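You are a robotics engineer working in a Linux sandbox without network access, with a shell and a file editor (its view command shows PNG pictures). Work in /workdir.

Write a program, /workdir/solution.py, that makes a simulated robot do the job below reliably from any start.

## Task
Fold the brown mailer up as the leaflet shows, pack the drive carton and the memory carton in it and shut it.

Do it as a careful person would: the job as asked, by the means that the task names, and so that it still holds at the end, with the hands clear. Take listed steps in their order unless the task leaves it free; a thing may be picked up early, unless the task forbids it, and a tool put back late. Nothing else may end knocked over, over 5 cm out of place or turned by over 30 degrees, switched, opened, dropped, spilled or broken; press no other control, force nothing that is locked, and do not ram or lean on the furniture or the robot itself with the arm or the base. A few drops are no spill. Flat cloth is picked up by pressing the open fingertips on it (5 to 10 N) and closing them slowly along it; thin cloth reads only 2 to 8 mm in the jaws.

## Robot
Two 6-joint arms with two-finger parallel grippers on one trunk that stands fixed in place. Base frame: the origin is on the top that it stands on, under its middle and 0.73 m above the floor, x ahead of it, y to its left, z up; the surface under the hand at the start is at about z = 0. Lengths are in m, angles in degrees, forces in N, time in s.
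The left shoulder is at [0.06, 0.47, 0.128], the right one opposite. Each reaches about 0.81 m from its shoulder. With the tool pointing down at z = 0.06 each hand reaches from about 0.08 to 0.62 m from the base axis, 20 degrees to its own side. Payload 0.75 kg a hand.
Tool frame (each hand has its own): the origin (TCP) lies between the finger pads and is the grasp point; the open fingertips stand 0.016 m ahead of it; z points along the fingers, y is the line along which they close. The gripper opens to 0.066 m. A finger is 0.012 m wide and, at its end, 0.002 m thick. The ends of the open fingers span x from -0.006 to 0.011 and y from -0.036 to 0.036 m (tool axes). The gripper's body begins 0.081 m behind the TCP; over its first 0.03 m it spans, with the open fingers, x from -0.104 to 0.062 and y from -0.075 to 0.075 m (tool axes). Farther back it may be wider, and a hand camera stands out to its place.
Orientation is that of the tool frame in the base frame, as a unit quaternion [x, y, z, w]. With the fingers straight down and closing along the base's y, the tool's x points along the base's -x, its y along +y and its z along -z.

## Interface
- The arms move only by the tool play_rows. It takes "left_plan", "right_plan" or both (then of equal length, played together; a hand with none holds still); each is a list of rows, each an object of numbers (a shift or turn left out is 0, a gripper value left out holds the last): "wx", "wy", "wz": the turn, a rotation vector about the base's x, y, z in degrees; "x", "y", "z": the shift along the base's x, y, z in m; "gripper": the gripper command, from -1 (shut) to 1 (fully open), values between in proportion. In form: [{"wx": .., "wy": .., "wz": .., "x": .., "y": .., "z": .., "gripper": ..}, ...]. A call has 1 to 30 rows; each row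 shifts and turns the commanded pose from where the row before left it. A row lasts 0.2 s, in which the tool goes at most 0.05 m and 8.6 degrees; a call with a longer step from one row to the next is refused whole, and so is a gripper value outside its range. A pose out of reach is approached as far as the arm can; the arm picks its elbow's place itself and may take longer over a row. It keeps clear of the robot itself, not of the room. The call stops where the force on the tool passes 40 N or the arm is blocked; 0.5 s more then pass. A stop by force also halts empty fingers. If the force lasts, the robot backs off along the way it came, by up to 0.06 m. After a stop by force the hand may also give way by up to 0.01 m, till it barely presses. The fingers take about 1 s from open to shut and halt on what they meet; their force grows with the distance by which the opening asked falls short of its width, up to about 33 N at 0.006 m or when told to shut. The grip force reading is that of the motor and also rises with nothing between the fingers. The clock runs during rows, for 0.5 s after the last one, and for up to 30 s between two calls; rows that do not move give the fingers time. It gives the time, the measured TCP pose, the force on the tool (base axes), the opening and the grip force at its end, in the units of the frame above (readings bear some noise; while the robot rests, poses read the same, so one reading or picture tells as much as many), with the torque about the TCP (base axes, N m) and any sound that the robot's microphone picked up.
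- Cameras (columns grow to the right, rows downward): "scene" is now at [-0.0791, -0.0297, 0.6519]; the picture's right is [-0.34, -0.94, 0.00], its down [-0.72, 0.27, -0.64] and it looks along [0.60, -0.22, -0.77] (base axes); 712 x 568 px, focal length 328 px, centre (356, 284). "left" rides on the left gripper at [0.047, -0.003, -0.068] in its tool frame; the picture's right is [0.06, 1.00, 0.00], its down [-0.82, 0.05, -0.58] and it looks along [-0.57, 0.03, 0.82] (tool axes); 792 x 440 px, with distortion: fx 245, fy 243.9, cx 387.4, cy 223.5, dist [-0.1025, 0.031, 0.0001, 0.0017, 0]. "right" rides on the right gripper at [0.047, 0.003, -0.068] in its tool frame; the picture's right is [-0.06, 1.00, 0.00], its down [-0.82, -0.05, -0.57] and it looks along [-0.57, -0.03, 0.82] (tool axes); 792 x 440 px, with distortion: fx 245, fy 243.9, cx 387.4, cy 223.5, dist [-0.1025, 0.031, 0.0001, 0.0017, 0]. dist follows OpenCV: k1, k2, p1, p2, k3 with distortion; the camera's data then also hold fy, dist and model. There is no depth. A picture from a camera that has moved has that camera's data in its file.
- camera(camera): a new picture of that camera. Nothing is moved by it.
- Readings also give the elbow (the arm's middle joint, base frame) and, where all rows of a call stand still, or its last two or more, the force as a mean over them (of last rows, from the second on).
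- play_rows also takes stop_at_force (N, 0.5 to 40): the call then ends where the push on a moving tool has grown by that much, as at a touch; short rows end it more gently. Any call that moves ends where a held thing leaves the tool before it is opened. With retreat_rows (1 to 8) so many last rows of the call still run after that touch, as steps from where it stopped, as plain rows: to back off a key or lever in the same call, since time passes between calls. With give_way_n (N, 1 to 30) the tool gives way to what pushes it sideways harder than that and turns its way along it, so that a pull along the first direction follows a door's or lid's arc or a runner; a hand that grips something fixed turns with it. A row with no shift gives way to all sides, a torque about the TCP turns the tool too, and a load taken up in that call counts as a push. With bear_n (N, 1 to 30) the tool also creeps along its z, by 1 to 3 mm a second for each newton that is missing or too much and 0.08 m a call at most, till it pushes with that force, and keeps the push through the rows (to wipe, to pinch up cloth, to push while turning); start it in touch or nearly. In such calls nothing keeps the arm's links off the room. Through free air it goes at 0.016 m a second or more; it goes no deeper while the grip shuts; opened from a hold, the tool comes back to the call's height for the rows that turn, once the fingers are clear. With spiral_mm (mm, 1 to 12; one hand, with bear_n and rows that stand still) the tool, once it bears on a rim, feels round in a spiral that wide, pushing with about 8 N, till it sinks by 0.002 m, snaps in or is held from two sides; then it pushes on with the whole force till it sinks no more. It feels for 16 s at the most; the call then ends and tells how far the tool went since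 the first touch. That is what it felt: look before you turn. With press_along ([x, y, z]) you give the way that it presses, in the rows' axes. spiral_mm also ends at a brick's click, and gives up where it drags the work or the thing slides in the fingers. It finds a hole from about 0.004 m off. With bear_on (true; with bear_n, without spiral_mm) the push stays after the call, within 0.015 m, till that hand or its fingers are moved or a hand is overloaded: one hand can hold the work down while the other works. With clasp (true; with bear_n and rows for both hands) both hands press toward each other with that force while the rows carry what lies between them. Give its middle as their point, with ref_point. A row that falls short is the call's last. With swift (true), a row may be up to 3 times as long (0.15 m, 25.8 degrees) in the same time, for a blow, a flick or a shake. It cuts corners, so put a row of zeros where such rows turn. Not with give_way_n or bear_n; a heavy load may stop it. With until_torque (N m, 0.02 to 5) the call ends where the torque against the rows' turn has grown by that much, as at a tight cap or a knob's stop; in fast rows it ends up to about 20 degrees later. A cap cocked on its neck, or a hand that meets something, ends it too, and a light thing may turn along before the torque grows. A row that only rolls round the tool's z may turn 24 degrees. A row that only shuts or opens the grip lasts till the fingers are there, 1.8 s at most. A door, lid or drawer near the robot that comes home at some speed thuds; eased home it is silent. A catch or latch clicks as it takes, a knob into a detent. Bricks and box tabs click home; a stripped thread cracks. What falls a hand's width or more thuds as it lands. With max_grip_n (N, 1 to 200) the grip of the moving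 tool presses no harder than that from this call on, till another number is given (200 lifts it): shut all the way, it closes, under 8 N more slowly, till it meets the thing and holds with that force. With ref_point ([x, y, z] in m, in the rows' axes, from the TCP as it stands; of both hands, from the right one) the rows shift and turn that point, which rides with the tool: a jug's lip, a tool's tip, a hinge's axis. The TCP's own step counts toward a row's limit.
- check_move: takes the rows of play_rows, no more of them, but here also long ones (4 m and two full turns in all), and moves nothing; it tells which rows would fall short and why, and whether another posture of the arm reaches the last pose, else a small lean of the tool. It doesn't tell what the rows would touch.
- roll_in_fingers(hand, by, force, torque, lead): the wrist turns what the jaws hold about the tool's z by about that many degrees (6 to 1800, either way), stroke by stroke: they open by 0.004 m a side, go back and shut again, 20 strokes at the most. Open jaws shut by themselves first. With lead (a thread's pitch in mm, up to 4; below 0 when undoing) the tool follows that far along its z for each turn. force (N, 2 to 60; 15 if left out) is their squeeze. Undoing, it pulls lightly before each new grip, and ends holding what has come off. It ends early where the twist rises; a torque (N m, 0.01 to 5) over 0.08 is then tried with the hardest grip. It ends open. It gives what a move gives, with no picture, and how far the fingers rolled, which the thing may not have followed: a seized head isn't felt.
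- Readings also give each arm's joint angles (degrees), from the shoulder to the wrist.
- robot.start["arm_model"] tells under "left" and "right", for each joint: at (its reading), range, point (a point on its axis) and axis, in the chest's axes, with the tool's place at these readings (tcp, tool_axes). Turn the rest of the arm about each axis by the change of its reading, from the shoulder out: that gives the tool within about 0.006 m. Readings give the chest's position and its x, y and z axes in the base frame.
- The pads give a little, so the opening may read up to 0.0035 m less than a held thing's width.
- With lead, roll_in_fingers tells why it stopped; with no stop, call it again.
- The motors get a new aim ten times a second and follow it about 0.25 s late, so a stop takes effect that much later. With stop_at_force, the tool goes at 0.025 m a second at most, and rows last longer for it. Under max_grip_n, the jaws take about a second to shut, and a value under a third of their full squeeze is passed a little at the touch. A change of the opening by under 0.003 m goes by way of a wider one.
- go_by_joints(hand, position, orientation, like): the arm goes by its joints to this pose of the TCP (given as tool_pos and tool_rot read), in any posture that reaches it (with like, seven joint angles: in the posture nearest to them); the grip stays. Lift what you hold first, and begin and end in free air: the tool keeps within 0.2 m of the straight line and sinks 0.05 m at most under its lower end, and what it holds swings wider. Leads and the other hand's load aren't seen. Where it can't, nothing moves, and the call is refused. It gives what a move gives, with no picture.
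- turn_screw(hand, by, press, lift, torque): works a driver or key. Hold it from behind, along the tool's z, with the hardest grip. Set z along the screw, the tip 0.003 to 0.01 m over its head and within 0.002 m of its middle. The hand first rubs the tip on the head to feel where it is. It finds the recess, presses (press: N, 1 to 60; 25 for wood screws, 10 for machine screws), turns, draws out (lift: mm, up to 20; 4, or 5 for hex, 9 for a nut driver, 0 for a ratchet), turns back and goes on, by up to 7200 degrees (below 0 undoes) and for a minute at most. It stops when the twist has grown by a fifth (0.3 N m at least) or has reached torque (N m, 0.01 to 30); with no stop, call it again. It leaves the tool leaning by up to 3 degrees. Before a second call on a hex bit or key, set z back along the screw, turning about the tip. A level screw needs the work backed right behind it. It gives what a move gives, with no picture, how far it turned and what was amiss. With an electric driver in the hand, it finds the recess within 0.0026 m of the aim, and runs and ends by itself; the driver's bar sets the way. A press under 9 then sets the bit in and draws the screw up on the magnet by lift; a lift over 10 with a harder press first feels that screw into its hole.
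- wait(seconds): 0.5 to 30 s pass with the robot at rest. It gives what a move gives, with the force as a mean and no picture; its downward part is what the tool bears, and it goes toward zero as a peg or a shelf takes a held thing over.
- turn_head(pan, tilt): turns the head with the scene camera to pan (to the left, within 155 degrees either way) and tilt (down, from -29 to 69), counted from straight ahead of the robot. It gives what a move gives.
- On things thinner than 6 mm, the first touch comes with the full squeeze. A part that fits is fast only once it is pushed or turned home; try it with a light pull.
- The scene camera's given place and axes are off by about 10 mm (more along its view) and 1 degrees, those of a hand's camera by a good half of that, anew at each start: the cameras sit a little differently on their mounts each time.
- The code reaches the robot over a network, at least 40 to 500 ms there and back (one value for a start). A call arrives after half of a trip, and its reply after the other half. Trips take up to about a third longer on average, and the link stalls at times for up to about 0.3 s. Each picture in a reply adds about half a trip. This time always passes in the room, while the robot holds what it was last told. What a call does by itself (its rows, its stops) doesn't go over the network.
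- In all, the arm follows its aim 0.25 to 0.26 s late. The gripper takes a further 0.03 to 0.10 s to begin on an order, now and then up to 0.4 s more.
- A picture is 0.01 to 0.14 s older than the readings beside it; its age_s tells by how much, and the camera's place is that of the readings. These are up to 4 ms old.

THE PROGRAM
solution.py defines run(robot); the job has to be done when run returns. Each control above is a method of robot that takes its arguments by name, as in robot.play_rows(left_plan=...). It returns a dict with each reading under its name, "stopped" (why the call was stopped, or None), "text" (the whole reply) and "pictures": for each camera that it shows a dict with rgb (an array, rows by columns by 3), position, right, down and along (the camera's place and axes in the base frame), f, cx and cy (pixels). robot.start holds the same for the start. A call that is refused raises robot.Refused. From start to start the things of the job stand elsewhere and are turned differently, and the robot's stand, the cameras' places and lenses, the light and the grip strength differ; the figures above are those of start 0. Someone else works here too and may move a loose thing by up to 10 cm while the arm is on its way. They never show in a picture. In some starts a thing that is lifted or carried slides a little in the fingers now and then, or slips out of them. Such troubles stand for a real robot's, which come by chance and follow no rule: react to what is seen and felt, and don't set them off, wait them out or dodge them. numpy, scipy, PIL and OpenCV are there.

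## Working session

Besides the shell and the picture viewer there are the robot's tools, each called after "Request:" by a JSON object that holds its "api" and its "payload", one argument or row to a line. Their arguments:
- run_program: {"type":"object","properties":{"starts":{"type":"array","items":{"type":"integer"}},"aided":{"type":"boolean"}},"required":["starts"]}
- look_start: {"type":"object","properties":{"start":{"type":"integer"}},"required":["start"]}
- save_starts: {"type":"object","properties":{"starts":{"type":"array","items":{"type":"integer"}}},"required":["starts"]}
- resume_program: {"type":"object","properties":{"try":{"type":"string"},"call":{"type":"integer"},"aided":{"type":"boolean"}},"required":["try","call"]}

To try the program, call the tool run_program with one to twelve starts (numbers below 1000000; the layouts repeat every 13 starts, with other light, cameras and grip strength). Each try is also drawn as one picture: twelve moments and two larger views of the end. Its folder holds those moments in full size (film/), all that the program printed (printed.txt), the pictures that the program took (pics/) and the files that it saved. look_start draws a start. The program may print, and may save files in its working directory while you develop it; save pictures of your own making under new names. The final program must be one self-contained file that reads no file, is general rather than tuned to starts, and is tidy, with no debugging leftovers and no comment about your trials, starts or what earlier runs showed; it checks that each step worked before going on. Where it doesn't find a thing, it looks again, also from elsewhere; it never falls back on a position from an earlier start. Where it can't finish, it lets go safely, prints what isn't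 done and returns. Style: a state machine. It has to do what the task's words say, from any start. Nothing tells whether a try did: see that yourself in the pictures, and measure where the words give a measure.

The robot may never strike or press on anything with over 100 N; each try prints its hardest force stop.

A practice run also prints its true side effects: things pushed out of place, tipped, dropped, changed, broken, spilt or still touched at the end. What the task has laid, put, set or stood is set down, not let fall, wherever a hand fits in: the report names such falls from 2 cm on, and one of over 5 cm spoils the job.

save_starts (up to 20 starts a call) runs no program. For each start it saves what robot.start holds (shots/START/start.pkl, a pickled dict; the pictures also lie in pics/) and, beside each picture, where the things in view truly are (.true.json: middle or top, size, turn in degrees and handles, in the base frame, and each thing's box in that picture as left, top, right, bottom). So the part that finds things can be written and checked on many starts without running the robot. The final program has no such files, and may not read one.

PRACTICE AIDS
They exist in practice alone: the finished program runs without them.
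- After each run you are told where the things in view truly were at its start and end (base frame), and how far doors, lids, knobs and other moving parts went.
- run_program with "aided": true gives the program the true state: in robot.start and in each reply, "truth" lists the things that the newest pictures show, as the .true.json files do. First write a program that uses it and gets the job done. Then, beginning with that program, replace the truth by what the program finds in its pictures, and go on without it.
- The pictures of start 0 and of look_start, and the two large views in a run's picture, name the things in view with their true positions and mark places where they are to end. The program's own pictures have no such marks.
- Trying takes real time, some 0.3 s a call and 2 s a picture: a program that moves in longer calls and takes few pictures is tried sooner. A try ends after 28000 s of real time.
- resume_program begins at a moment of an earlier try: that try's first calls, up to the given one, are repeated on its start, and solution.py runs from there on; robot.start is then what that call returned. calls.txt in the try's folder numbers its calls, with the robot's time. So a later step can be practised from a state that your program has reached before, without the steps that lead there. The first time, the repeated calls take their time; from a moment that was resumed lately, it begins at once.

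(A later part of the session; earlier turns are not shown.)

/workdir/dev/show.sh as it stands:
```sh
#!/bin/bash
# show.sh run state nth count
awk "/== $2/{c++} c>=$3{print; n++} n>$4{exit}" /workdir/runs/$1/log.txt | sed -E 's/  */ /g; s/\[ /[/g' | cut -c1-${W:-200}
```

```bash
cd /workdir; ls; ls runs | tail -12; wc -l src/*.py; W=200 dev/show.sh 102_start84 fetch 1 40
```

```text
__pycache__
dev
log.txt
pics
runs
shots
solution.py
src
start0
101_start80
101_start81
102_start82
102_start83
102_start84
102_start85
102_start86
102_start87
102_start88
102_start89
102_start90
102_start91
   106 src/blank.py
   262 src/core.py
   121 src/dev.py
   802 src/job.py
   390 src/see.py
   185 src/stage.py
   155 src/stage_old.py
  2021 total
200 == fetch clock 441
201 mv fetch+2 L[-30 287 188] e[1 -2 -2] F[-9 3 -6] o54.4 R[78 -269 194] e[1 2 4] F[2 3 -7] o55.1
202 look fetch+3 fit 1.29 (260 -4 y-11.0 t0 l0 r0) err [0 -1 0] [0 0 0]
205 mv fetch+11 R[74 -402 136] e[2 0 2] F[-9 -3 -4] o66.0
210 mv fetch+11 R[76 -401 77] e[4 1 3] F[-4 0 -3] o66.0
215 mv fetch+21 R[74 -400 40] e[3 1 2] F[2 3 -9] o66.0
216 mv fetch+22 R[66 -404 9] e[-5 -2 -1] F[0 0 8] o66.0
217 mv fetch+24 R[66 -404 8] e[-5 -3 -2] F[0 1 6] o52.4
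218 mv fetch+27 R[80 -397 126] e[8 5 2] F[3 3 -8] o52.4
218 == stow clock 463
219 mv stow+5 R[41 -150 118] e[1 0 -7] F[-5 -13 -2] o52.4
223 mv stow+7 R[15 30 83] e[0 0 1] F[3 12 -4] o52.4
224 carton dri [7 31 88 0 1]
224 look stow+7 fit 1.26 (260 -4 y-10.8 t0 l0 r0) err [0 0 0] [0 0 0] Flap=0/-5
225 mv stow+9 R[16 29 51] e[1 -1 6] F[1 6 4] o52.4
229 mv stow+10 R[15 32 26] e[1 2 -2] F[-2 -3 -6] o52.4
230 mv stow+11 R[-10 27 7] e[0 -3 -1] F[2 6 5] o52.4
231 mv stow+12 R[-11 27 7] e[-1 -3 -1] F[2 7 4] o60.1
232 mv stow+14 R[32 33 118] e[2 3 8] F[-8 -26 -7] o60.1
233 carton dri [-5 29 12 0 0]
233 look stow+15 fit 1.29 (248 -2 y-10.1 t0 l0 r0) err [0 0 0] [0 0 0]
235 mv stow+17 R[36 -172 148] e[-4 -2 -2] F[5 14 2] o60.1
235 == fetch clock 492
236 mv fetch+2 L[-18 290 188] e[-4 2 -2] F[12 -5 4] o54.4 R[84 -272 191] e[-2 0 1] F[8 11 2] o60.1
237 look fetch+3 fit 1.29 (248 -2 y-10.1 t0 l0 r0) err [0 0 0] [0 0 0]
239 mv fetch+11 R[60 -304 136] e[0 -1 2] F[0 0 6] o66.0
244 mv fetch+11 R[62 -301 77] e[2 3 3] F[-3 -3 -3] o66.0
249 mv fetch+21 R[61 -301 40] e[1 3 2] F[1 1 -11] o66.0
250 !! fetch+22 stopped in row 6 (right hand): the force on the tool passed its limit at 60 N [] [-1.8 0.2 -0.7] [-2.6 -2.7 6.8]
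251 !! fetch+22 stopped in row 2 (right hand): the force on the tool passed its limit at 54 N [] [3. -0.4 -0.8] [-0.6 -1.6 7.5]
252 !! fetch+22 stopped in row 2 (right hand): the force on the tool passed its limit at 51 N [] [-0.9 0.2 -1.1] [-2.1 -1.5 7.2]
PRINT fetch: a hand does not get where it should: stopped in row 2 (right hand): the force on the tool passed its limit at 51 N
252 == recover clock 510
253 mv withdraw+7 L[-16 290 184] e[1 -1 -2] F[4 -3 7] o54.4
254 mv withdraw+8 L[-16 291 188] e[-2 2 -2] F[-7 6 -7] o54.4
255 mv withdraw+7 R[69 -306 152] e[9 1 -12] F[2 3 -8] o66.0
256 mv withdraw+8 R[85 -270 192] e[-1 2 2] F[2 1 -6] o66.0
257 look recover+25 fit 1.29 (248 -2 y-10.1 t0 l0 r0) err [0 0 0] [0 0 0]
257 == press_tabs clock 517
257 == fetch clock 517
258 mv fetch+2 L[-15 289 190] e[-1 0 0] F[-8 6 -7] o54.4 R[86 -273 190] e[0 0 0] F[4 4 4] o66.0
```

```bash
cd /workdir; cat src/job.py
```

```text
# ---------------------------------------------------------------- the job
# Places are in mm here. They are written for the left side of the box and mirrored for the right.

HAND = {1: "left", -1: "right"}
MIRROR = np.diag([1.0, -1, 1, 1])
Carton = namedtuple("Carton", "hue length width height x y")    # x, y: where in the box the hand is to leave it
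CARTONS = {"drive carton": Carton(108, 104, 54, 18, -10, 30), "memory carton": Carton(65, 88, 46, 17, 3, -35)}
EAR = ("front ear", 1)                                          # the ear by which the blank is first gripped
DOWN = pointing(0, 90)
PLACE = {"x": 6, "y": 6, "yaw": 2}                              # how far a mailer on the table may be off
STANDING = {**PLACE, "x": 8, "back": 3, "lid": 2, "flap": 6}    # the same for the open box
HELD = {"x": 7, "y": 6, "yaw": 3, "tilt": 3, "lift": 1.5, "roll": 1, "front": 3, "back": 4, "lid": 1.5}
TIPPED = {**HELD, "x": 18, "tilt": 9, "lift": 3, "front": 9, "back": 9}
PACKING = {"x": 260, "y": 0, "yaw": -9}                         # where the right forearm clears the upright lid
LID_STATES = ("fold_wings", "turn_box", "grip_flap", "tuck_flap", "press_lid")


def placed(position, rotation, point=TIP):
    """The pose of a hand that has a point of its own at the position."""
    return pose(np.asarray(position, float) / 1000 - rotation @ point, rotation)


def mirrored(frame, side):
    return frame if side > 0 else MIRROR @ frame @ MIRROR


def fingertip(which, opening=OPEN):
    return TIP + [0, which * (opening / 2 + 0.001), 0]


def backed(tool, distance):
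    return tool @ pose((0, 0, -distance / 1000))


def spot(panel, angles, point):
    """Where a point of the flat blank gets to when the creases are folded."""
    return apply(folded(panel, angles), np.asarray(point, float) / 1000) * 1000


def apart(a, b):
    """How far, at the most, the corners of two box frames lie from each other."""
    corners = np.array([(0.06, 0.1, 0), (-0.06, -0.1, 0), (0.06, -0.1, 0)])
    return np.linalg.norm(apply(a, corners) - apply(b, corners), axis=1).max() * 1000


def require(condition, problem):
    if not condition:
        raise Failed(problem)


class Job:
    """A state machine: each state is a method that checks its own work and names the next state."""

    def __init__(self, robot):
        self.rig = Rig(robot)
        self.arms = self.rig.arms
        self.eyes = Eyes(self.rig)
        self.shape = {"x": 280, "y": 40, "yaw": 0}      # what is known of the mailer
        self.side = -1                                  # the side that is being built
        self.holder = None                              # the hand that holds the mailer
        self.ground = 0                                 # the height at which the left fingertip feels the table
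        self.load = None                                # where the carton in the right hand was picked up
        self.loose = 1                                  # the side whose tabs are the likelier not to have clicked
        self.failures = Counter()
        self.failed = None
        self.to_do = ["front wall", "back wall", "right wall", "left wall", *CARTONS, "lid wings", "tuck flap", "lid"]

    def run(self, state="survey"):
        while state != "done":
            state = self.step(state)
        print("Not done: " + ", ".join(self.to_do) if self.to_do else "The mailer is folded, packed and shut.")

    def step(self, state):
        try:
            return getattr(self, state)()
        except (Failed, self.rig.robot.Refused) as failure:
            print(f"{state}: {failure}")
            if state == "give_up":
                return "done"
            if state != "recover":
                self.failed = state
            self.failures[self.failed] += 1
            return "recover" if self.failures[self.failed] < 5 else "give_up"

    def done(self, part):
        if part in self.to_do:
            self.to_do.remove(part)

    # ------------------------------------------------------------ tools of the states

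    @property
    def box(self):
        return box_of(self.shape)

    def at(self, side, position, rotation, point=TIP):
        return self.box @ mirrored(placed(position, rotation, point), side)

    def over(self, side, position, heading, dip, point=TIP):
        """Like at, but heading and dip count from the table, however the box is tipped."""
        tipped = (turn(Z, -self.shape["yaw"]) @ self.box)[:3, :3]
        return self.at(side, position, mirrored(pose(rotation=tipped), side)[:3, :3].T @ pointing(heading, dip), point)

    @staticmethod
    def parked(side):
        return mirrored(placed((285, 285, 190), pointing(-40, 80)), side)

    def park(self, *sides):
        self.rig.move({HAND[side]: self.parked(side) for side in sides}, speed=0.2)

    def withdraw(self, side):
        """A hand lets go of the mailer, backs off and parks."""
        hand = HAND[side]
        arm = self.arms[hand]
        if 0.001 < arm.opening < 0.036:
            self.rig.move({}, grip={hand: 0.036}, hold=3, max_grip_n=200)
        away = backed(arm.tool, 70 * (arm.tool[2, 3] < 0.18))
        self.rig.move({hand: [away, pose(max(0.18 - away[2, 3], 0) * Z) @ away]}, speed=0.08, free=False)
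        self.park(side)

    def doubts(self, shape):
        """How badly a shape goes with the table under it and with the hand that holds it."""
        frames = frames_of(shape)
        heights = np.einsum("nj,nj->n", frames[PIECE_PANEL, 2, :3], PIECE_MIDDLE) + frames[PIECE_PANEL, 2, 3]
        misfits = [min(heights.min() - 0.0005, 0) / 0.003]
        if self.holder:
            grasp = self.grasp_of(shape)
            misfits += [*(apply(grasp, TIP) - apply(self.grasp, TIP)) / [0.005, 0.005, 0.004], *(grasp - self.grasp)[:3, 1] / 0.09]
        return np.array(misfits)

    def look(self, spread, expect=None, hands=(), scan=None):
        """Brings what is known of the mailer up to date; tells how far it lay from where it was thought to."""
        views = [self.eyes.view(name) for name in ("scene", *hands)]
        guess = {**self.shape, **(expect or {})}
        fits = [fit_shape(views, guess, spread, self.doubts)]
        if not self.holder and agreement(views, fits[0][0]) < 0.85:
            fits += [fit_shape(views, other, {**spread, **PLACE}, self.doubts) for other in hunt_shape(views[:1], guess, 120, 75)]
        shape = max(fits, key=lambda fit: fit[1])[0]
        if scan:
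            shape = max(({**shape, **dict(zip(scan, angles))} for angles in product(*scan.values())),
                        key=lambda other: evidence(views[-1:], other, 2) - sum(abs(other[name] - guess.get(name, 0)) for name in scan) / 10)
            shape = fit_shape(views, shape, {**spread, **dict.fromkeys(scan, 3)}, self.doubts)[0]
        self.fit = agreement(views, shape)
        require(self.fit > 0.6, "the mailer is not seen")
        self.shape, self.views = shape, views
        self.feel_front()
        return apart(box_of(guess), self.box)

    def feel_front(self):
        """The jaws that hold the front wall tell its angle better than a picture."""
        if self.holder and self.held_panel == "front":
            x, _, z = self.arms[self.holder].tool[:3, 1] @ self.box[:3, :3]
            self.shape["front"] = np.degrees(np.arctan2(z, x) + np.pi / 2) % 180

    def approach(self, paths, spread=PLACE, **options):
        """Brings hands to their places by the mailer and makes sure that it still lies there."""
        self.rig.place(paths(), **{"tolerance": 0.003, **options})
        shifted = self.look(spread)
        require(shifted < 20, "the mailer has been moved")
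        if shifted > 2:
            self.rig.place({hand: path[-1] if isinstance(path, list) else path for hand, path in paths().items()}, tolerance=0.003)

    def hold(self, side, panel):
        """Notes that a hand holds a panel."""
        self.holder, self.held_panel, self.sink = HAND[side], panel, 0
        arm = self.arms[self.holder]
        if self.rig.miss(self.holder, arm.goal) > 0.007:
            self.rig.move({self.holder: arm.tool}, speed=0.05, free=False)
        self.feel_front()
        self.grasp = self.grasp_of(self.shape)

    def grasp_of(self, shape):
        """The holder's pose on the panel that it holds."""
        return np.linalg.inv(box_of(shape) @ folded(self.held_panel, shape)) @ self.arms[self.holder].tool

    def carry(self, speed=0.1, sink=None, **goal):
        """The holder leads the mailer into another posture, aiming so many mm (sink) into the table."""
        def panel(posture):
            return box_of(posture) @ folded(self.held_panel, posture)

        start = {name: self.shape.get(name, 0) for name in ("x", "y", "yaw", "tilt", "roll", "lift", "front")}
        start["lift"] -= max(self.sink, 0)
        self.sink = self.sink if sink is None else sink
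        goal = {**start, "roll": 0, "lift": -self.sink, **goal}
        grasp = np.linalg.inv(panel(start)) @ self.arms[self.holder].goal
        path = [panel({name: start[name] + share * (goal[name] - start[name]) for name in start}) @ grasp
                for share in np.linspace(0, 1, 5)[1:]]
        self.rig.move({self.holder: path}, speed, free=False, hold=2)
        require(self.arms[self.holder].opening > 0.001, "the mailer has slipped out")
        self.shape.update(goal, lift=max(goal["lift"], 0))

    def lean(self, force=15):
        """The holder presses the tipped mailer down, so that the table keeps it from sliding."""
        for _ in range(4):
            lack = force - self.arms[self.holder].force[2]
            if lack > 2 and self.sink < 22:
                self.carry(0.03, sink=self.sink + min(lack, 7))

    def tip(self, **goal):
        """Brings the mailer, lying on its back wall, to a tilt and its front wall to an angle."""
        for _ in range(5):
            self.carry(0.05, **goal)
            self.lean()
            self.look(TIPPED, {"back": goal["tilt"]} if self.side < 0 else {})
            if all(abs(self.shape[name] - goal[name]) < {"tilt": 3, "front": 2}[name] for name in goal):
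                return
        raise Failed("the mailer does not lie on its back wall")

    # ------------------------------------------------------------ states

    def survey(self):
        """Finds the blank, and from its pictures the errors of the cameras and the joints."""
        self.rig.settle()
        self.rig.move({HAND[side]: self.parked(side) for side in HAND}, speed=0.2, grip=dict.fromkeys(HANDS, OPEN))
        for pan, tilt in ((0, 60), (0, 50), (-20, 58), (20, 58)):
            self.rig.call("turn_head", pan=pan, tilt=tilt)
            scene = self.eyes.view("scene")
            blank = hunt_shape([scene], {"x": 280, "y": 40, "yaw": 0}, 180, 66)[0]
            scene.camera = self.eyes.register(scene, blank)
            if agreement([scene], blank) > 0.7:
                break
        else:
            raise Failed("the flat mailer is not found")
        views = [scene]
        for position, bearing in (((250, 150, 150), (-60, 55, -80)), ((320, 100, 100), (-10, 90, -70)),
                                  ((370, 230, 140), (-130, 55, -80)), ((360, 220, 140), (-90, 45, 30)),
                                  ((170, 90, 150), (-80, 55, 40)), ((245, 165, 110), (-30, 55, 100))):
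            self.rig.move({HAND[side]: mirrored(placed(position, pointing(*bearing)), side) for side in HAND}, speed=0.2, hold=1)
            views += [self.eyes.view(hand) for hand in HANDS]
        self.park(1, -1)
        self.shape = self.eyes.calibrate(views, blank)
        require(np.median([agreement([view], self.shape) for view in views]) > 0.6, "the pictures of the blank disagree")
        require(self.look(PLACE) < 10, "the blank has been moved")
        return "align"

    def align(self):
        """Slides the blank under two fingertips to where both arms work best."""
        goal = {"x": 255, "y": 65, "yaw": 15}

        def tip(side, shape, height):
            return box_of(shape) @ placed((0, side * 140, height), pointing(-side * 70 - 0.7 * shape["yaw"], 78))

        def pressing(side, shape):
            reach = np.linalg.norm((tip(side, shape, 0)[:3, 3] - self.arms[HAND[side]].points[0])[:2])
            return tip(side, shape, card[side] - 100 * reach ** 3)      # an arm is the softer the farther it reaches

        card = dict.fromkeys(HAND, 4.5)
        for _ in range(7):
            off = {name: goal[name] - self.shape[name] for name in goal}
            if max(abs(off["x"]), abs(off["y"]), 2.5 * abs(off["yaw"])) < 12:
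                self.rig.move({HAND[side]: tip(side, self.shape, 110) for side in HAND})
                return "grip_front" if self.shape.get("front", 0) > 25 else "raise_front" if self.shape.get(EAR, 0) > 17 else "lift_ear"
            self.approach(lambda: {HAND[side]: tip(side, self.shape, 25) for side in HAND}, grip=dict.fromkeys(HANDS, 0))
            way = [{name: self.shape[name] + share * (off[name] + np.clip(0.3 * off[name], -6, 6)) for name in goal}
                   for share in np.linspace(0, 1, 4)]
            self.rig.move({HAND[side]: pressing(side, way[0]) for side in HAND}, speed=0.03)
            card = {side: apply(self.arms[hand].tool, TIP)[2] * 1000 for side, hand in HAND.items()}
            self.rig.move({HAND[side]: [pressing(side, shape) for shape in way[1:]] + [tip(side, way[-1], 25)] for side in HAND},
                          speed=0.05, free=False)
            self.look({"x": 12, "y": 12, "yaw": 4}, goal)
        raise Failed("the blank does not slide")

    def lift_ear(self):
        """The right hand pins the blank; a left fingertip bears on the edge of the front ear and raises it."""
        lower, pin, rod = fingertip(1), pointing(90, 55, 90), pointing(-149, 66, -90)
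        edge, outward = np.array([112.0, 137, 0]), np.array([*cos_sin(31), 0])
        self.rig.move({"right": self.at(1, (-40, -60, 60), pin), "left": self.at(1, (90, 170, 80), pointing(-120, 75, -45))},
                      grip={"left": OPEN, "right": 0})
        self.rig.move({"right": self.at(1, (-35, 40, 30), pin), "left": self.at(1, edge + 12 * outward + 50 * Z, rod, lower)})
        for _ in range(5):
            self.approach(lambda: {"right": self.at(1, (-33, 50, 20), pin), "left": self.at(1, edge + 10 * outward + 12 * Z, rod, lower)})
            radial = (apply(self.box, edge / 1000) - self.arms["left"].points[0]) * [1, 1, 0] @ self.box[:3, :3]
            radial /= np.linalg.norm(radial)
            push = -24 * (outward - 0.6 * (outward @ radial) * radial)
            self.rig.move({"right": self.at(1, (-33, 45, -15), pin), "left": self.at(1, edge + 10 * outward - 8 * Z, rod, lower)}, speed=0.04)
            self.ground = apply(self.arms["left"].tool, lower)[2] * 1000
            self.rig.move({"left": self.at(1, edge + push + (self.ground - 5.5) * Z, rod, lower)}, speed=0.04, free=False)
            self.rig.move({"left": [self.at(1, spot(EAR, {EAR: angle, "front": angle / 4}, edge) + share * push, rod, lower)
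< truncated lines 280-539 >
...he tabs of a side wall do not click")
        return "fetch"

    @staticmethod
    def locate(carton, view):
        place = find_carton(view, carton)
        return None if place is None else place @ turn(Z, 180 * (abs((yaw_of(place) - 30 + 180) % 360 - 180) > 90))

    def search(self, name):
        """Looks for a carton from the head, then from the right hand at one lookout after another."""
        place = self.locate(CARTONS[name], self.eyes.view("scene"))
        for position, heading in (((260, -330, 190), 0), ((290, -20, 170), 0), ((230, -200, 200), 80), ((400, -330, 170), 30)):
            if place is None:
                self.rig.move({"right": placed(position, pointing(heading, 100))}, hold=1)
                place = self.locate(CARTONS[name], self.eyes.view("right"))
        require(place is not None, f"the {name} is not found")
        return place

    def in_box(self, carton, view):
        """Whether all that a view shows of a carton lies within the box, and leaves room for the tuck flap."""
        pixels = next(carton_patches(view, carton), None)
        if pixels is None:
            return False
        spots = (view.on_level(pixels, 0.021) - self.box[:2, 3]) @ self.box[:2, :2] * 1000
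        front = 50 + 2 * max(self.failures["stow"] - 1, 0)
        return (np.abs(spots) < [68, 97]).all(1).mean() > 0.97 and np.percentile(spots[:, 0], 99.5) < front

    def over_carton(self, place, height):
        """The right hand's pose over the next carton. Near the arm's own base it leans and shifts away from that."""
        x, y, _ = apply(np.linalg.inv(place), self.arms["right"].points[0]) * 1000
        share = np.sign(y) * np.clip((145 + 42 * abs(y) / np.hypot(x, y) - np.hypot(x, y)) / 25, 0, 1)
        room = (OPEN * 1000 - CARTONS[self.to_do[0]].width) / 2 - 4
        return place @ placed((15, -share * room, height), turn(X, 15 * share)[:3, :3] @ DOWN)

    def fetch(self):
        """The right hand picks the next carton up."""
        self.park(1, -1)
        self.look(STANDING)
        if apart(self.box, box_of({**PACKING, "x": 252})) > 45:
            return "take_wall"
        name = self.to_do[0]
        if name not in CARTONS:
            return "fold_wings"
        carton, place = CARTONS[name], self.search(name)
        for height in (130, *[70 + 7 * self.failures["fetch"]] * 3):
            self.rig.place({"right": self.over_carton(place, height)}, grip={"right": OPEN}, tolerance=0.003)
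            view = self.eyes.view("right")
            if self.in_box(carton, view):
                self.done(name)
                self.withdraw(-1)
                return "fetch"
            before, place = place, self.locate(carton, view)
            require(place is not None, f"the {name} has been moved")
            if height < 100 and apart(before, place) < 12:
                break
        self.rig.place({"right": self.over_carton(place, 34)})
        self.rig.move({"right": self.over_carton(place, 6)}, speed=0.03)
        require(self.rig.miss("right", self.over_carton(place, 6)) < 0.008, f"a finger has met the {name}")
        self.rig.move({}, grip={"right": 0}, hold=5)
        self.load = place
        require(self.is_loaded(), f"the {name} is not gripped")
        self.rig.move({"right": self.over_carton(place, 120)})
        return "stow"

    def is_loaded(self):
        return self.load is not None and abs(self.arms["right"].opening * 1000 + 2 - CARTONS[self.to_do[0]].width) < 4

    def stow(self):
        """The right hand sets the carton down against the back wall, out of the flap's way, and sees that it lies there."""
        name = self.to_do[0]
        carton = CARTONS[name]
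        inside = lambda x, z: self.at(1, (x, carton.y, z), DOWN)
        self.rig.move({"right": self.at(1, (40, -150, 125), pointing(25, 90))})
        require(self.is_loaded(), f"the {name} has slipped out")
        self.approach(lambda: {"right": [inside(30, 100), inside(15, 82)]}, STANDING, tolerance=0.0015)
        require(self.is_loaded(), f"the {name} has slipped out")
        self.rig.move({"right": inside(15, 45)}, speed=0.05)
        self.rig.place({"right": inside(14, 28)}, speed=0.05, tolerance=0.002)
        self.rig.move({"right": [inside(carton.x + 4, 26), inside(carton.x, 8)]}, speed=0.03, hold=1)
        self.rig.move({}, grip={"right": carton.width / 1000 + 0.006}, hold=4)
        self.load = None
        self.rig.move({"right": [inside(carton.x + 6, 45), inside(30, 110)]}, speed=0.08, hold=1)
        self.look(STANDING)
        packed = self.in_box(carton, self.eyes.view("right"))
        self.rig.move({"right": self.at(-1, (40, 170, 150), pointing(-30, 80))})
        require(packed, f"the {name} does not lie in the box")
        self.done(name)
        return "fetch"

    def put_back(self):
        """Sets the carton in the right hand down where it was picked up."""
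        self.rig.move({"right": pose(0.08 * Z) @ self.arms["right"].tool}, speed=0.08)
        self.rig.move({"right": self.over_carton(self.load, 120)})
        self.rig.place({"right": self.over_carton(self.load, 8)}, speed=0.06, tolerance=0.003)
        self.rig.move({}, grip={"right": OPEN}, hold=4)
        self.load = None

    def on_wing(self, side, wing, lid, back, reach=31):
        cos, sin = cos_sin(10)
        grasp = placed((-197, 86.8 + reach, HALF), np.array([[sin, 0, cos], [cos, 0, -sin], [0, 1, 0]]))
        return self.box @ mirrored(folded(("wing", 1), {"back": back, "lid": lid, ("wing", 1): wing}) @ grasp, side)

    def fold_wings(self):
        """Each hand grips a wing of the lid and folds it; together they lead the wings into the box."""
        def astride(side, reach=31):
            return self.on_wing(side, self.shape.get(("wing", side), 0), self.shape["lid"], self.shape["back"], reach)

        self.look(STANDING)
        self.approach(lambda: {HAND[side]: [backed(astride(side, 60), 110), backed(astride(side), 45)] for side in HAND},
                      STANDING, grip=dict.fromkeys(HANDS, 0.04))
        self.rig.place({HAND[side]: astride(side) for side in HAND}, speed=0.08, tolerance=0.003)
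        self.rig.move({}, grip=dict.fromkeys(HANDS, 0), hold=5)
        require(min(arm.opening for arm in self.arms.values()) > 0.001, "the lid's wings are not gripped")
        self.shape.update(x=232, y=0, yaw=0)
        self.rig.move({HAND[side]: [self.on_wing(side, max(wing, self.shape.get(("wing", side), 0)), 0, 84) for wing in (0, 25, 50, 72, 94)]
                       for side in HAND}, speed=0.08, free=False, hold=1)
        self.rig.move({HAND[side]: [self.on_wing(side, wing, lid, 88) for wing, lid in ((94, 20), (93, 35), (91, 50))]
                       for side in HAND}, speed=0.06, free=False, hold=1)
        self.look({**PLACE, "back": 1, "lid": 4}, {"back": 87, "lid": 52, ("wing", 1): 88, ("wing", -1): 88})
        require(self.shape["lid"] > 42, "the wings do not go into the box")
        self.done("lid wings")
        return "turn_box"

    def leave_lid(self, side):
        hand = HAND[side]
        self.rig.move({}, grip={hand: 0.036}, hold=3)
        behind = backed(self.arms[hand].goal, 38)
        self.rig.move({hand: behind}, speed=0.06, free=False)
        self.rig.move({hand: pose(side * 0.07 * self.box[:3, 1]) @ behind})

    def turn_box(self):
        """The right hand keeps its wing, and turns the box by it so that the left one can reach the flap."""
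        self.leave_lid(1)
        self.hold(-1, "floor")
        self.carry(0.06, x=245, y=5, yaw=-22)
        self.rig.move({"left": self.at(1, (40, 190, 170), pointing(-130, 35))})
        self.look({"x": 10, "y": 10, "yaw": 5, "back": 1, "lid": 3})
        return "grip_flap"

    def on_lid(self, lid, gap):
        return self.at(-1, spot("lid", {"back": 89, "lid": lid}, (-157, 0, -gap)), pointing(-70, 55))

    def on_flap(self, flap, lid, twist=0):
        """The left hand's grip on the flap's end, turned by so many degrees more than the flap."""
        cos, sin = cos_sin(28)
        grip = np.array([-275, 73, HALF])
        grasp = turn(Y, twist, grip / 1000) @ placed(grip, np.array([[cos, 0, -sin], [-sin, 0, -cos], [0, 1, 0]]))
        return self.box @ folded("flap", {"back": 89, "lid": lid, "flap": flap}) @ grasp

    def grip_flap(self):
        """The left hand grips the end of the tuck flap, and holds the lid by it, half open."""
        flap, lid = self.shape.get("flap", 0), self.shape["lid"] + self.shape["back"] - 89
        self.rig.place({"left": [pose(gap * self.box[:3, 1]) @ self.on_flap(flap, lid) for gap in (0.08, 0.03)]},
                       grip={"left": 0.05 if lid < 60 else 0.032}, tolerance=0.003)
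        self.rig.place({"left": self.on_flap(flap, lid)}, speed=0.08)
        self.rig.move({}, grip={"left": 0}, hold=5)
        require(self.arms["left"].opening > 0.001, "the tuck flap is not gripped")
        if self.holder:
            self.leave_lid(-1)
            self.holder = None
        self.shape.update(x=245, y=5, yaw=-20)
        self.rig.move({"left": self.on_flap(flap, 48)}, speed=0.05)
        self.look({**PLACE, "back": 1, "lid": 2}, {"back": 87, "lid": 50})
        return "tuck_flap"

    def tuck_flap(self):
        """With a right fingertip behind the foot of the box, the left hand bends the flap under the lid and lowers it
        behind the front wall. It pushes back as it does: the back wall then leans outward, which widens the gap."""
        def bent(lid, effort):
            return pose(-0.004 * effort * self.box[:3, 0]) @ self.on_flap(104, lid, 3 + 3 * effort)

        stop = pointing(-5, 63)
        self.rig.place({"right": [self.at(-1, (-30, 170, 140), pointing(-50, 75)), self.at(-1, (-82, 80, 85), pointing(-30, 78)),
                                  self.at(-1, (-80, -20, 50), pointing(-12, 68)), self.at(-1, (-76, -58, 22), stop),
                                  self.at(-1, (-67, -58, 12), stop)]}, grip={"right": 0}, tolerance=0.002)
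        self.rig.move({"left": [self.on_flap(flap, 48, flap / 12) for flap in (20, 40, 60, 80) if flap > self.shape.get("flap", 0)]
                       + [bent(48, 2)]}, speed=0.08, hold=1)
        for effort in (2, 3, 4):        # the hand stays high if the flap's edge has caught on the wall's rim
            self.rig.move({"left": [bent(lid, effort) for lid in (52, 61, 68)]}, speed=0.03, free=False)
            if self.arms["left"].tool[2, 3] < bent(68, effort)[2, 3] + 0.008:
                break
        self.rig.place({"right": [self.at(-1, (-85, -44, 32), pointing(-12, 72)), self.at(-1, (-85, -10, 95), pointing(-30, 78)),
                                  self.on_lid(68, 28)]}, tolerance=0.004, free=False)
        self.rig.move({"right": self.on_lid(68, -4)}, speed=0.04)
        self.rig.move({"left": self.on_flap(94, 68), "right": self.on_lid(72, -5)}, speed=0.03, free=False, grip={"left": 0.01}, hold=3)
        self.rig.move({"left": backed(self.on_flap(94, 68), 45)}, speed=0.05, free=False)
        self.rig.move({"right": self.on_lid(79, -6)}, speed=0.03, free=False, hold=1)
        self.look_at_lid(back=88, lid=74, flap=94)
        require(self.is_tucked(), "the tuck flap is not behind the front wall")
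        self.done("tuck flap")
        return "press_lid"

    def look_at_lid(self, **expect):
        """Looks at the lid and its flap from the side, with the left hand."""
        self.rig.move({"left": self.at(1, (95, 135, 135), pointing(-100, 45))}, grip={"left": OPEN}, hold=1)
        self.look({**PLACE, "yaw": 5, "back": 1, "lid": 4}, expect, hands=["left"], scan={"lid": range(0, 99, 4), "flap": range(0, 105, 6)})

    def is_tucked(self):
        """Outside the box the flap would spring back much farther."""
        return self.shape["flap"] > 70 and self.shape["back"] + self.shape["lid"] > 151

    def press_lid(self):
        """A fingertip presses the lid home."""
        press = pointing(-100, 40)
        self.rig.place({"left": [self.at(1, (70, 150, 135), press), self.at(1, (40, 60, 125), press)]}, grip={"left": 0}, tolerance=0.004)
        self.rig.move({"left": self.at(1, (42, 60, 56), press)}, speed=0.04, hold=3)
        self.rig.move({"left": self.at(1, (42, 60, 100), press), "right": pose(0.04 * Z) @ self.arms["right"].tool}, speed=0.05, free=False)
        self.rig.move({"left": self.at(1, (70, 150, 135), press), "right": self.parked(-1)})
        self.look_at_lid(back=86, lid=93, flap=86)
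        require(self.is_tucked() and self.shape["back"] + self.shape["lid"] > 174, "the lid does not stay shut")
        self.park(1)
        self.done("tuck flap")
        self.done("lid")
        return "done"

    def clear_hands(self):
        """Takes away the hands that do not hold the mailer."""
        if self.holder and self.arms[self.holder].opening < 0.001:
            self.holder = None
        if self.is_loaded():
            self.put_back()
        self.load = None
        for side, hand in HAND.items():
            if hand != self.holder:
                if self.failed in LID_STATES and 0.001 < self.arms[hand].opening < 0.02:
                    self.leave_lid(side)
                self.withdraw(side)

    def recover(self):
        """Clears the hands, looks afresh, and picks the state to go on from."""
        self.clear_hands()
        if self.failed == "survey":
            return "survey"
        if self.failed in LID_STATES:
            self.look_at_lid()
            if self.shape["lid"] > 30:
                return "press_lid" if self.is_tucked() else "grip_flap"
            self.look(PLACE, scan={("wing", side): range(0, 95, 6) for side in HAND})
            return "fold_wings" if max(self.shape["wing", side] for side in HAND) > 20 else "fetch"
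        if self.holder:
            if self.failed in ("roll_inner", "hand_over", "leave_wall"):
                self.shape.update({("outer", self.side): 52, ("top", self.side): 40, ("inner", self.side): 50})
            self.look(TIPPED)
            if self.failed in ("lay_back", "raise_side", "roll_inner", "hand_over", "leave_wall"):
                return "lay_back"
            if self.failed == "set_down":
                return "set_down"
            self.carry(tilt=0, front=90, sink=0, x=299, y=60 * (self.side < 0), yaw=0)
            self.look({**HELD, "back": 6})
            return "fold_ears" if self.shape.get("back", 0) > 30 else "raise_back"
        if "right wall" in self.to_do:
            self.look({**PLACE, "front": 6, EAR: 6}, {"tilt": 0, "lift": 0, "roll": 0}, scan={"front": range(0, 70, 4), EAR: range(0, 60, 4)})
            return "align"
        self.look({**STANDING, "lid": 5})
        return "take_wall" if "left wall" in self.to_do else "press_tabs"

    def give_up(self):
        """Sets down what the hands hold, and takes them away."""
        self.clear_hands()
        if self.holder:
            self.carry(tilt=0, sink=0, x=280)
            self.holder = None
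            self.clear_hands()
        return "done"
```

```bash
cd /workdir; sed -n 278,542p src/job.py
```

```text
            self.rig.move({"left": self.at(1, edge + push + (self.ground - 5.5) * Z, rod, lower)}, speed=0.04, free=False)
            self.rig.move({"left": [self.at(1, spot(EAR, {EAR: angle, "front": angle / 4}, edge) + share * push, rod, lower)
                                    for angle, share in ((0, 0.6), (15, 0.6), (30, 0.7), (46, 0.9))]}, speed=0.03, free=False)
            self.rig.move({"left": self.at(1, edge + 20 * outward + 35 * Z, rod, lower), "right": self.at(1, (-33, 45, 20), pin)},
                          speed=0.06, free=False)
            self.look({**PLACE, "front": 1}, {EAR: 28}, hands=["left"], scan={EAR: range(0, 50, 3)})
            if self.shape[EAR] > 17:
                return "raise_front"
        raise Failed("the front ear does not come off the table")

    def raise_front(self):
        """The left hand slips a finger under the raised ear, grips it and creases the front wall by it."""
        lower, pin = fingertip(1), pointing(90, 55, 90)
        grasp = placed((88, 105, HALF), pointing(-120, 0, -90))
        scoop = (folded(EAR, {EAR: 58}) @ grasp)[:3, :3]

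        def by_ear(front):
            return self.box @ folded(EAR, {EAR: min(80, 58 + 0.4 * front), "front": front}) @ grasp

        self.approach(lambda: {"left": self.at(1, (112, 165, 30), scoop, lower), "right": self.at(1, (0, -15, 30), pin)},
                      grip={"left": OPEN, "right": 0}, tolerance=0.006)
        self.rig.place({"left": self.at(1, (105, 160, self.ground + 6), scoop, lower), "right": self.at(1, (0, -15, 20), pin)}, tolerance=0.003)
        self.rig.move({"right": self.at(1, (0, -20, -15), pin)}, speed=0.05)
        self.rig.move({"left": [self.at(1, (x, y, self.ground + z), scoop, lower) for x, y, z in ((98, 135, 5), (87, 102, 8))]}, speed=0.05)
        self.rig.move({"left": by_ear(0)}, speed=0.015, grip={"left": [0.012]}, free=False, hold=1)
        self.rig.move({}, grip={"left": 0}, hold=4)
        require(self.arms["left"].opening > 0.001, "the front ear is not gripped")
        self.rig.move({"left": [by_ear(front) for front in (15, 30, 45, 60, 72, 85)]}, speed=0.06, free=False, hold=3)
        self.rig.move({"left": by_ear(55)}, speed=0.06, free=False)
        self.rig.move({}, grip={"left": 0.03}, hold=3)
        self.rig.move({"left": backed(by_ear(55), 70)}, speed=0.08, free=False)
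        self.rig.move({"right": self.at(1, (0, -25, 40), pin)}, speed=0.06, free=False)
        self.rig.move({"right": self.at(1, (-40, -190, 130), pointing(40, 70)), "left": self.at(1, (80, 130, 120), pointing(-90, 85))})
        self.look({**PLACE, "front": 6, EAR: 6}, {"front": 44, EAR: 46}, scan={"front": range(0, 70, 4)})
        require(self.shape["front"] > 25, "the front wall does not stay up")
        self.done("front wall")
        return "grip_front"

    def grip_front(self):
        """The left hand takes the front wall upright between its jaws; it holds the mailer by it from now on."""
        def astride(front, depth=0):
            return self.box @ folded("front", {"front": front}) @ placed((75 + depth, 45, HALF), turn(Y, 90)[:3, :3] @ pointing(-90, 63))

        slope = np.clip(self.shape["front"] + 8, 50, 90)
        self.approach(lambda: {"left": [backed(astride(slope, 10), 90), backed(astride(slope, 10), 62)]}, grip={"left": 0.05})
        self.rig.move({"left": astride(slope, 10)}, speed=0.06)
        self.rig.move({"left": astride(slope)}, speed=0.02, grip={"left": 0.012}, hold=2)
        self.rig.move({}, grip={"left": 0}, hold=4)
        require(0.001 < self.arms["left"].opening < 0.004, "the front wall is not gripped")
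        self.rig.move({"left": [astride(front) for front in np.linspace(slope, 90, 4)[1:]]}, speed=0.06, free=False, hold=2)
        self.look({**PLACE, "front": 1}, {"front": 90})
        self.hold(1, "front")
        return "raise_back"

    def raise_back(self):
        """The right hand pins the back wall while the left tips the floor up and over against it."""
        pin = pointing(-30, 50, -30)
        self.carry(x=360, y=60, yaw=4)
        self.look(HELD)
        flat = dict(self.shape)
        self.rig.place({"right": [self.at(-1, (-114, 130, 90), pin), self.at(-1, (-114, 80, 20), pin)]}, grip={"right": 0}, tolerance=0.003)
        self.rig.move({"right": self.at(-1, (-112, 82, -12), pin)}, speed=0.04)
        self.carry(tilt=50, front=50)
        self.carry(tilt=95, front=30, sink=8)
        self.lean()
        self.rig.move({"right": [box_of(flat) @ mirrored(placed(position, pin), -1)
                                 for position in ((-118, 84, 10), (-170, 140, 20), (-150, 230, 90))]}, speed=0.08, free=False)
        self.carry(tilt=120)
        self.carry(tilt=60, front=50, sink=0, x=375)
        self.carry(tilt=0, front=90)
        self.carry(x=299, yaw=0)
        self.look({**HELD, "back": 3}, {"back": 53}, scan={"back": range(0, 80, 2)})
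        require(self.shape["back"] > 34, "the back wall does not stay up")
        self.done("back wall")
        return "fold_ears"

    def fold_ears(self):
        """The free hand pushes the two ears of its side far round, so that they stay about square."""
        side = self.side
        ears = [("back ear", side), ("front ear", side)][::side]
        for _ in range(3):
            for ear in dropwhile(lambda ear: self.shape.get(ear, 0) > 66, ears):
                self.push_ear(ear[0])
            self.rig.move({HAND[side]: self.at(side, (0, 205, 75), pointing(-90, 80))}, grip={HAND[side]: OPEN}, hold=2)
            self.look(HELD, dict.fromkeys(ears, 78), hands=[HAND[side]])
            for ear in ears:
                self.shape[ear] = max(range(0, 140, 4), key=lambda angle: brown_cover(self.views[1], {**self.shape, ear: angle}, ear))
            if min(self.shape[ear] for ear in ears) > 66:
                self.rig.move({HAND[side]: self.at(side, (40, 250, 120), pointing(-90, 70))}, grip={HAND[side]: 0})
                return "lay_back"
        raise Failed(f"the ears on the {HAND[side]} do not stay folded")

    def push_ear(self, name):
        side, hand = self.side, HAND[self.side]
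        wall, way = ("front", 1) if name == "front ear" else ("back", -1)

        def tip(angle):
            return spot((name, 1), {wall: self.shape[wall], (name, 1): angle}, (way * 96, 133, -3))

        def finger(angle):
            upright = self.shape["back"] > 70       # the hand then has to keep off the lid's wing
            swing = 25 * np.clip(angle / 90, 0, 1) * upright
            return pointing(-90, 45, -90) if way > 0 else pointing(-100 - swing, 42 - 8 * upright, -90)

        behind = tip(-25) + 14 * min(way, 0) * X
        self.rig.place({hand: [self.at(side, behind + (0, 45, 20), finger(0)), self.at(side, behind + 3 * Z, finger(0))]},
                       tolerance=0.004, grip={hand: 0})
        self.rig.place({hand: [self.at(side, tip(angle), finger(angle)) for angle in (0, 30, 60, 90, 120, 155)]}, speed=0.08, tolerance=0.004)
        self.rig.move({hand: [self.at(side, tip(100), finger(100)), self.at(side, (way * 25, 170, 50), finger(0))]}, speed=0.1, free=False)

    def lay_back(self):
        """Tips the mailer onto its back wall, short of square: the ears then stand clear of the side wall's crease."""
        if self.side < 0:
            self.carry(tilt=45, front=70, sink=-8, x=390, y=60, yaw=3)
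            self.carry(tilt=88, front=78, sink=-10, x=410)
            self.carry(0.05, sink=6)
            self.look(TIPPED, {"back": 88})
            require(self.shape["tilt"] > 70, "the mailer does not tip onto its back wall")
            self.lean()
            self.tip(tilt=80, front=80)
        else:
            self.carry(0.05, sink=-12)
            self.carry(tilt=86, x=399, y=0, yaw=0)
            self.carry(0.05, sink=4)
            self.look({**HELD, "x": 10, "tilt": 7})
            require(self.shape["tilt"] > 70, "the mailer does not tip onto its back wall")
        return "roll_inner" if self.shape.get(("outer", self.side), 0) > 30 else "raise_side"

    def raise_side(self):
        """A fingertip sweeps the side wall up against the ears."""
        side = self.side
        hand = HAND[side]

        def behind(angle, reach):
            cos, sin = cos_sin(angle)
            return 37, 98 + reach * cos + 6 * sin, HALF + reach * sin - 6 * cos

        self.rig.place({hand: [self.over(side, (100, 220, 40), -100, 60), self.over(side, (100, 260, -30), -115, 60),
                               self.over(side, (35, 200, -25), -115, 60)]}, grip={hand: 0}, tolerance=0.004)
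        self.rig.move({hand: [self.over(side, behind(angle, reach), heading, dip) for angle, reach, heading, dip in (
            (0, 100, -115, 60), (20, 100, -115, 60), (40, 100, -115, 60), (60, 95, -105, 50), (88, 85, -105, 50))]}, speed=0.06, free=False)
        self.rig.move({hand: self.over(side, (35, 175, 70), -100, 55)})
        self.look({**HELD, ("outer", side): 6}, {("outer", side): 52, ("front ear", side): 87, ("back ear", side): 87},
                  scan={("outer", side): range(0, 90, 4)})
        require(self.shape["outer", side] > 30, f"the {hand} side wall does not stay up")
        return "roll_inner"

    def span(self, outer, inner, x=-5, dip=22):
        """The pose and opening that put the working hand's fingertips at two (y, z) places in the box."""
        gap = np.subtract(outer, inner)
        opening = (np.hypot(*gap) - 2) / 1000
        return self.over(self.side, (x, *inner), np.degrees(np.arctan2(gap[1], gap[0])), dip, fingertip(-1, opening)), opening

    def stroke(self, spans, exact=False, **options):
        hand = HAND[self.side]
        poses, openings = map(list, zip(*spans))
        if exact:
            self.rig.place({hand: poses}, grip={hand: openings}, **options)
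        else:
            self.rig.move({hand: poses}, grip={hand: openings}, free=False, **options)

    def roll_inner(self):
        """One finger keeps the outer wall upright while the other rolls the inner wall over and down to its slots."""
        side = self.side
        hand, outer, top, inner = HAND[side], ("outer", side), ("top", side), ("inner", side)
        spread = {**HELD, outer: 3, top: 8, inner: 8}
        clicks = self.rig.clicks
        self.stroke([(self.over(side, position, heading, dip), 0.05) for position, heading, dip in (
            ((35, 205, 45), -95, 62), ((40, 235, 25), -65, 78), ((35, 260, 25), -10, 68), ((10, 265, 30), -3, 42), ((-2, 245, 25), -28, 28))]
                    + [self.span((212, 26), (172, 58), dip=30)], exact=True, tolerance=0.003)
        to_come = 91 - self.shape["tilt"]       # each degree of tilt brings the wall a millimetre along the fingers
        self.stroke([self.span((174, 39), (135, 72), dip=27), self.span((139, 45 + to_come), (102, 81 + to_come))], speed=0.06)
        self.shape.update({outer: 89, top: 4, inner: 3, ("front ear", side): 90, ("back ear", side): 90})
        self.tip(tilt=90, **({"front": 85} if side < 0 else {}))
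        self.stroke([self.span((122, 48), (85, 84)), self.span((102, 50), (64, 85)), self.span((100, 46), (54, 72))], speed=0.04)
        self.look(spread, {top: 60, inner: 13})
        self.stroke([self.span((100, 38), (54, 56)), self.span((100, 25), (63, 35), -12, 26)], speed=0.04)
        self.look(spread, {top: 80, inner: 40})
        self.stroke([self.span((101, 12), (76, 12), -18, 28)], exact=True, speed=0.04, tolerance=0.002)
        self.stroke([self.span((101, 22), (84, 22), -18, 28), self.span((101, 32), (88.5, 32), -18, 28)], speed=0.015)
        self.look(spread, {outer: 90, top: 78, inner: 100})
        if self.rig.clicks < clicks + 2:
            self.seat_tabs()
        if self.rig.clicks < clicks + 2:
            self.loose = side
        self.shape.update({outer: 90, top: 80, inner: 100})
        return "hand_over" if side < 0 else "leave_wall"

    def seat_tabs(self):
        """Squeezes the double wall, then leans on it with a light grip: its foot swings over the slots."""
        hand = HAND[self.side]
        self.rig.move({}, grip={hand: 0}, hold=5)
        self.rig.move({}, grip={hand: 0}, hold=5, max_grip_n=10)
        upright, pivot = self.arms[hand].tool, apply(self.box, (0, self.side * 0.094, 0.045))
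        self.rig.move({hand: [turn(self.side * self.box[:3, 0], angle, pivot) @ upright for angle in (5, 10, 15, 19)]},
                      speed=0.02, hold=2, free=False)
        self.rig.move({hand: upright}, grip={hand: 0.02}, hold=3, free=False, max_grip_n=200)

    def hand_over(self):
        """The right hand takes the finished right wall, and stands the mailer up for its left side."""
        self.rig.place({"right": self.over(-1, (-10, 94.5, 14), 0, 30)}, grip={"right": 0.024}, speed=0.06)
        self.rig.move({}, grip={"right": 0}, hold=5)
        require(0.006 < self.arms["right"].opening < 0.012, "the right wall is not double")
        self.rig.move({}, grip={"left": 0.05}, hold=3)
        self.rig.move({"left": backed(self.arms["left"].tool, 80)}, speed=0.08)
        self.rig.move({"left": [self.over(1, (80, 130, 100), -30, 50), self.parked(1)]})
        self.holder = None
        self.look(HELD)
        self.hold(-1, "floor")
        self.carry(tilt=0, sink=2, x=309, y=0, yaw=0)
        self.look(HELD)
        self.done("right wall")
        self.side = 1
        return "fold_ears"

    def take_wall(self):
        """The right hand takes the finished right wall from above, and brings the box back to the middle."""
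        grip = lambda: self.at(-1, (-10, 94.5, 14), pointing(0, 120))
        self.approach(lambda: {"right": [backed(grip(), 150), backed(grip(), 80)]}, STANDING, grip={"right": 0.045})
        self.rig.place({"right": grip()}, speed=0.06, tolerance=0.003)
        self.rig.move({}, grip={"right": 0}, hold=5)
        require(0.006 < self.arms["right"].opening < 0.012, "the right wall is not gripped")
        self.look(HELD)
        self.hold(-1, "floor")
        if "left wall" not in self.to_do:
            return "set_down"
        self.carry(tilt=0, sink=2, x=309, y=0, yaw=0)
        self.look(HELD)
        return "fold_ears"

    def leave_wall(self):
        """The left hand backs off the finished left wall."""
        self.rig.move({}, grip={"left": 0.055}, hold=2)
        self.look(HELD)
        self.rig.move({"left": [self.over(1, (-5, 95, 35), -5, 28), self.over(1, (15, 95, 90), -5, 30)]}, speed=0.08)
        self.rig.move({"left": [self.over(1, (25, 150, 95), -20, 40), self.over(1, (60, 230, 60), -50, 65)]}, speed=0.1)
        self.look(HELD, scan={("outer", 1): (52, 90), ("top", 1): (40, 80), ("inner", 1): (60, 100)})
        require(self.shape["outer", 1] > 75, "the left wall springs open")
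        self.done("left wall")
        return "set_down"

    def set_down(self):
        """Stands the folded box on the table and lets go of it."""
        self.carry(tilt=0, sink=3, **PACKING)
        self.rig.move({}, grip={"right": 0.055}, hold=3)
        self.rig.move({"right": backed(self.arms["right"].tool, 80)}, speed=0.08)
        self.rig.move({"right": self.at(-1, (60, 200, 150), pointing(-60, 75))})
        self.holder = None
        self.look({**STANDING, "y": 8, "yaw": 3}, {"lift": 0, "roll": 0, "tilt": 0, "back": 86, "front": 84, "lid": 0})
        return "press_tabs"

    def press_tabs(self):
        """Presses the side walls down until all four tabs have been heard to click."""
        finger = turn(Y, 12)[:3, :3] @ pointing(-90, 80)        # it leans away from the lid's wing
        for x, side in product((28, 18), (self.loose, -self.loose)):
            if self.rig.clicks < 4:
                hand, aside, above = HAND[side], (60, 190, 140), (x, 93, 105)
                self.approach(lambda: {hand: [self.at(side, position, finger) for position in (aside, above, (x, 93, 76))]},
                              STANDING, grip={hand: 0}, tolerance=0.0015)
                self.rig.move({hand: self.at(side, (x, 93, 50), finger)}, speed=0.03, hold=2)
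                self.rig.move({hand: [self.at(side, position, finger) for position in (above, aside)]}, speed=0.08, free=False)
        require(self.rig.clicks >= 4, "the tabs of a side wall do not click")
        return "fetch"

    @staticmethod
```

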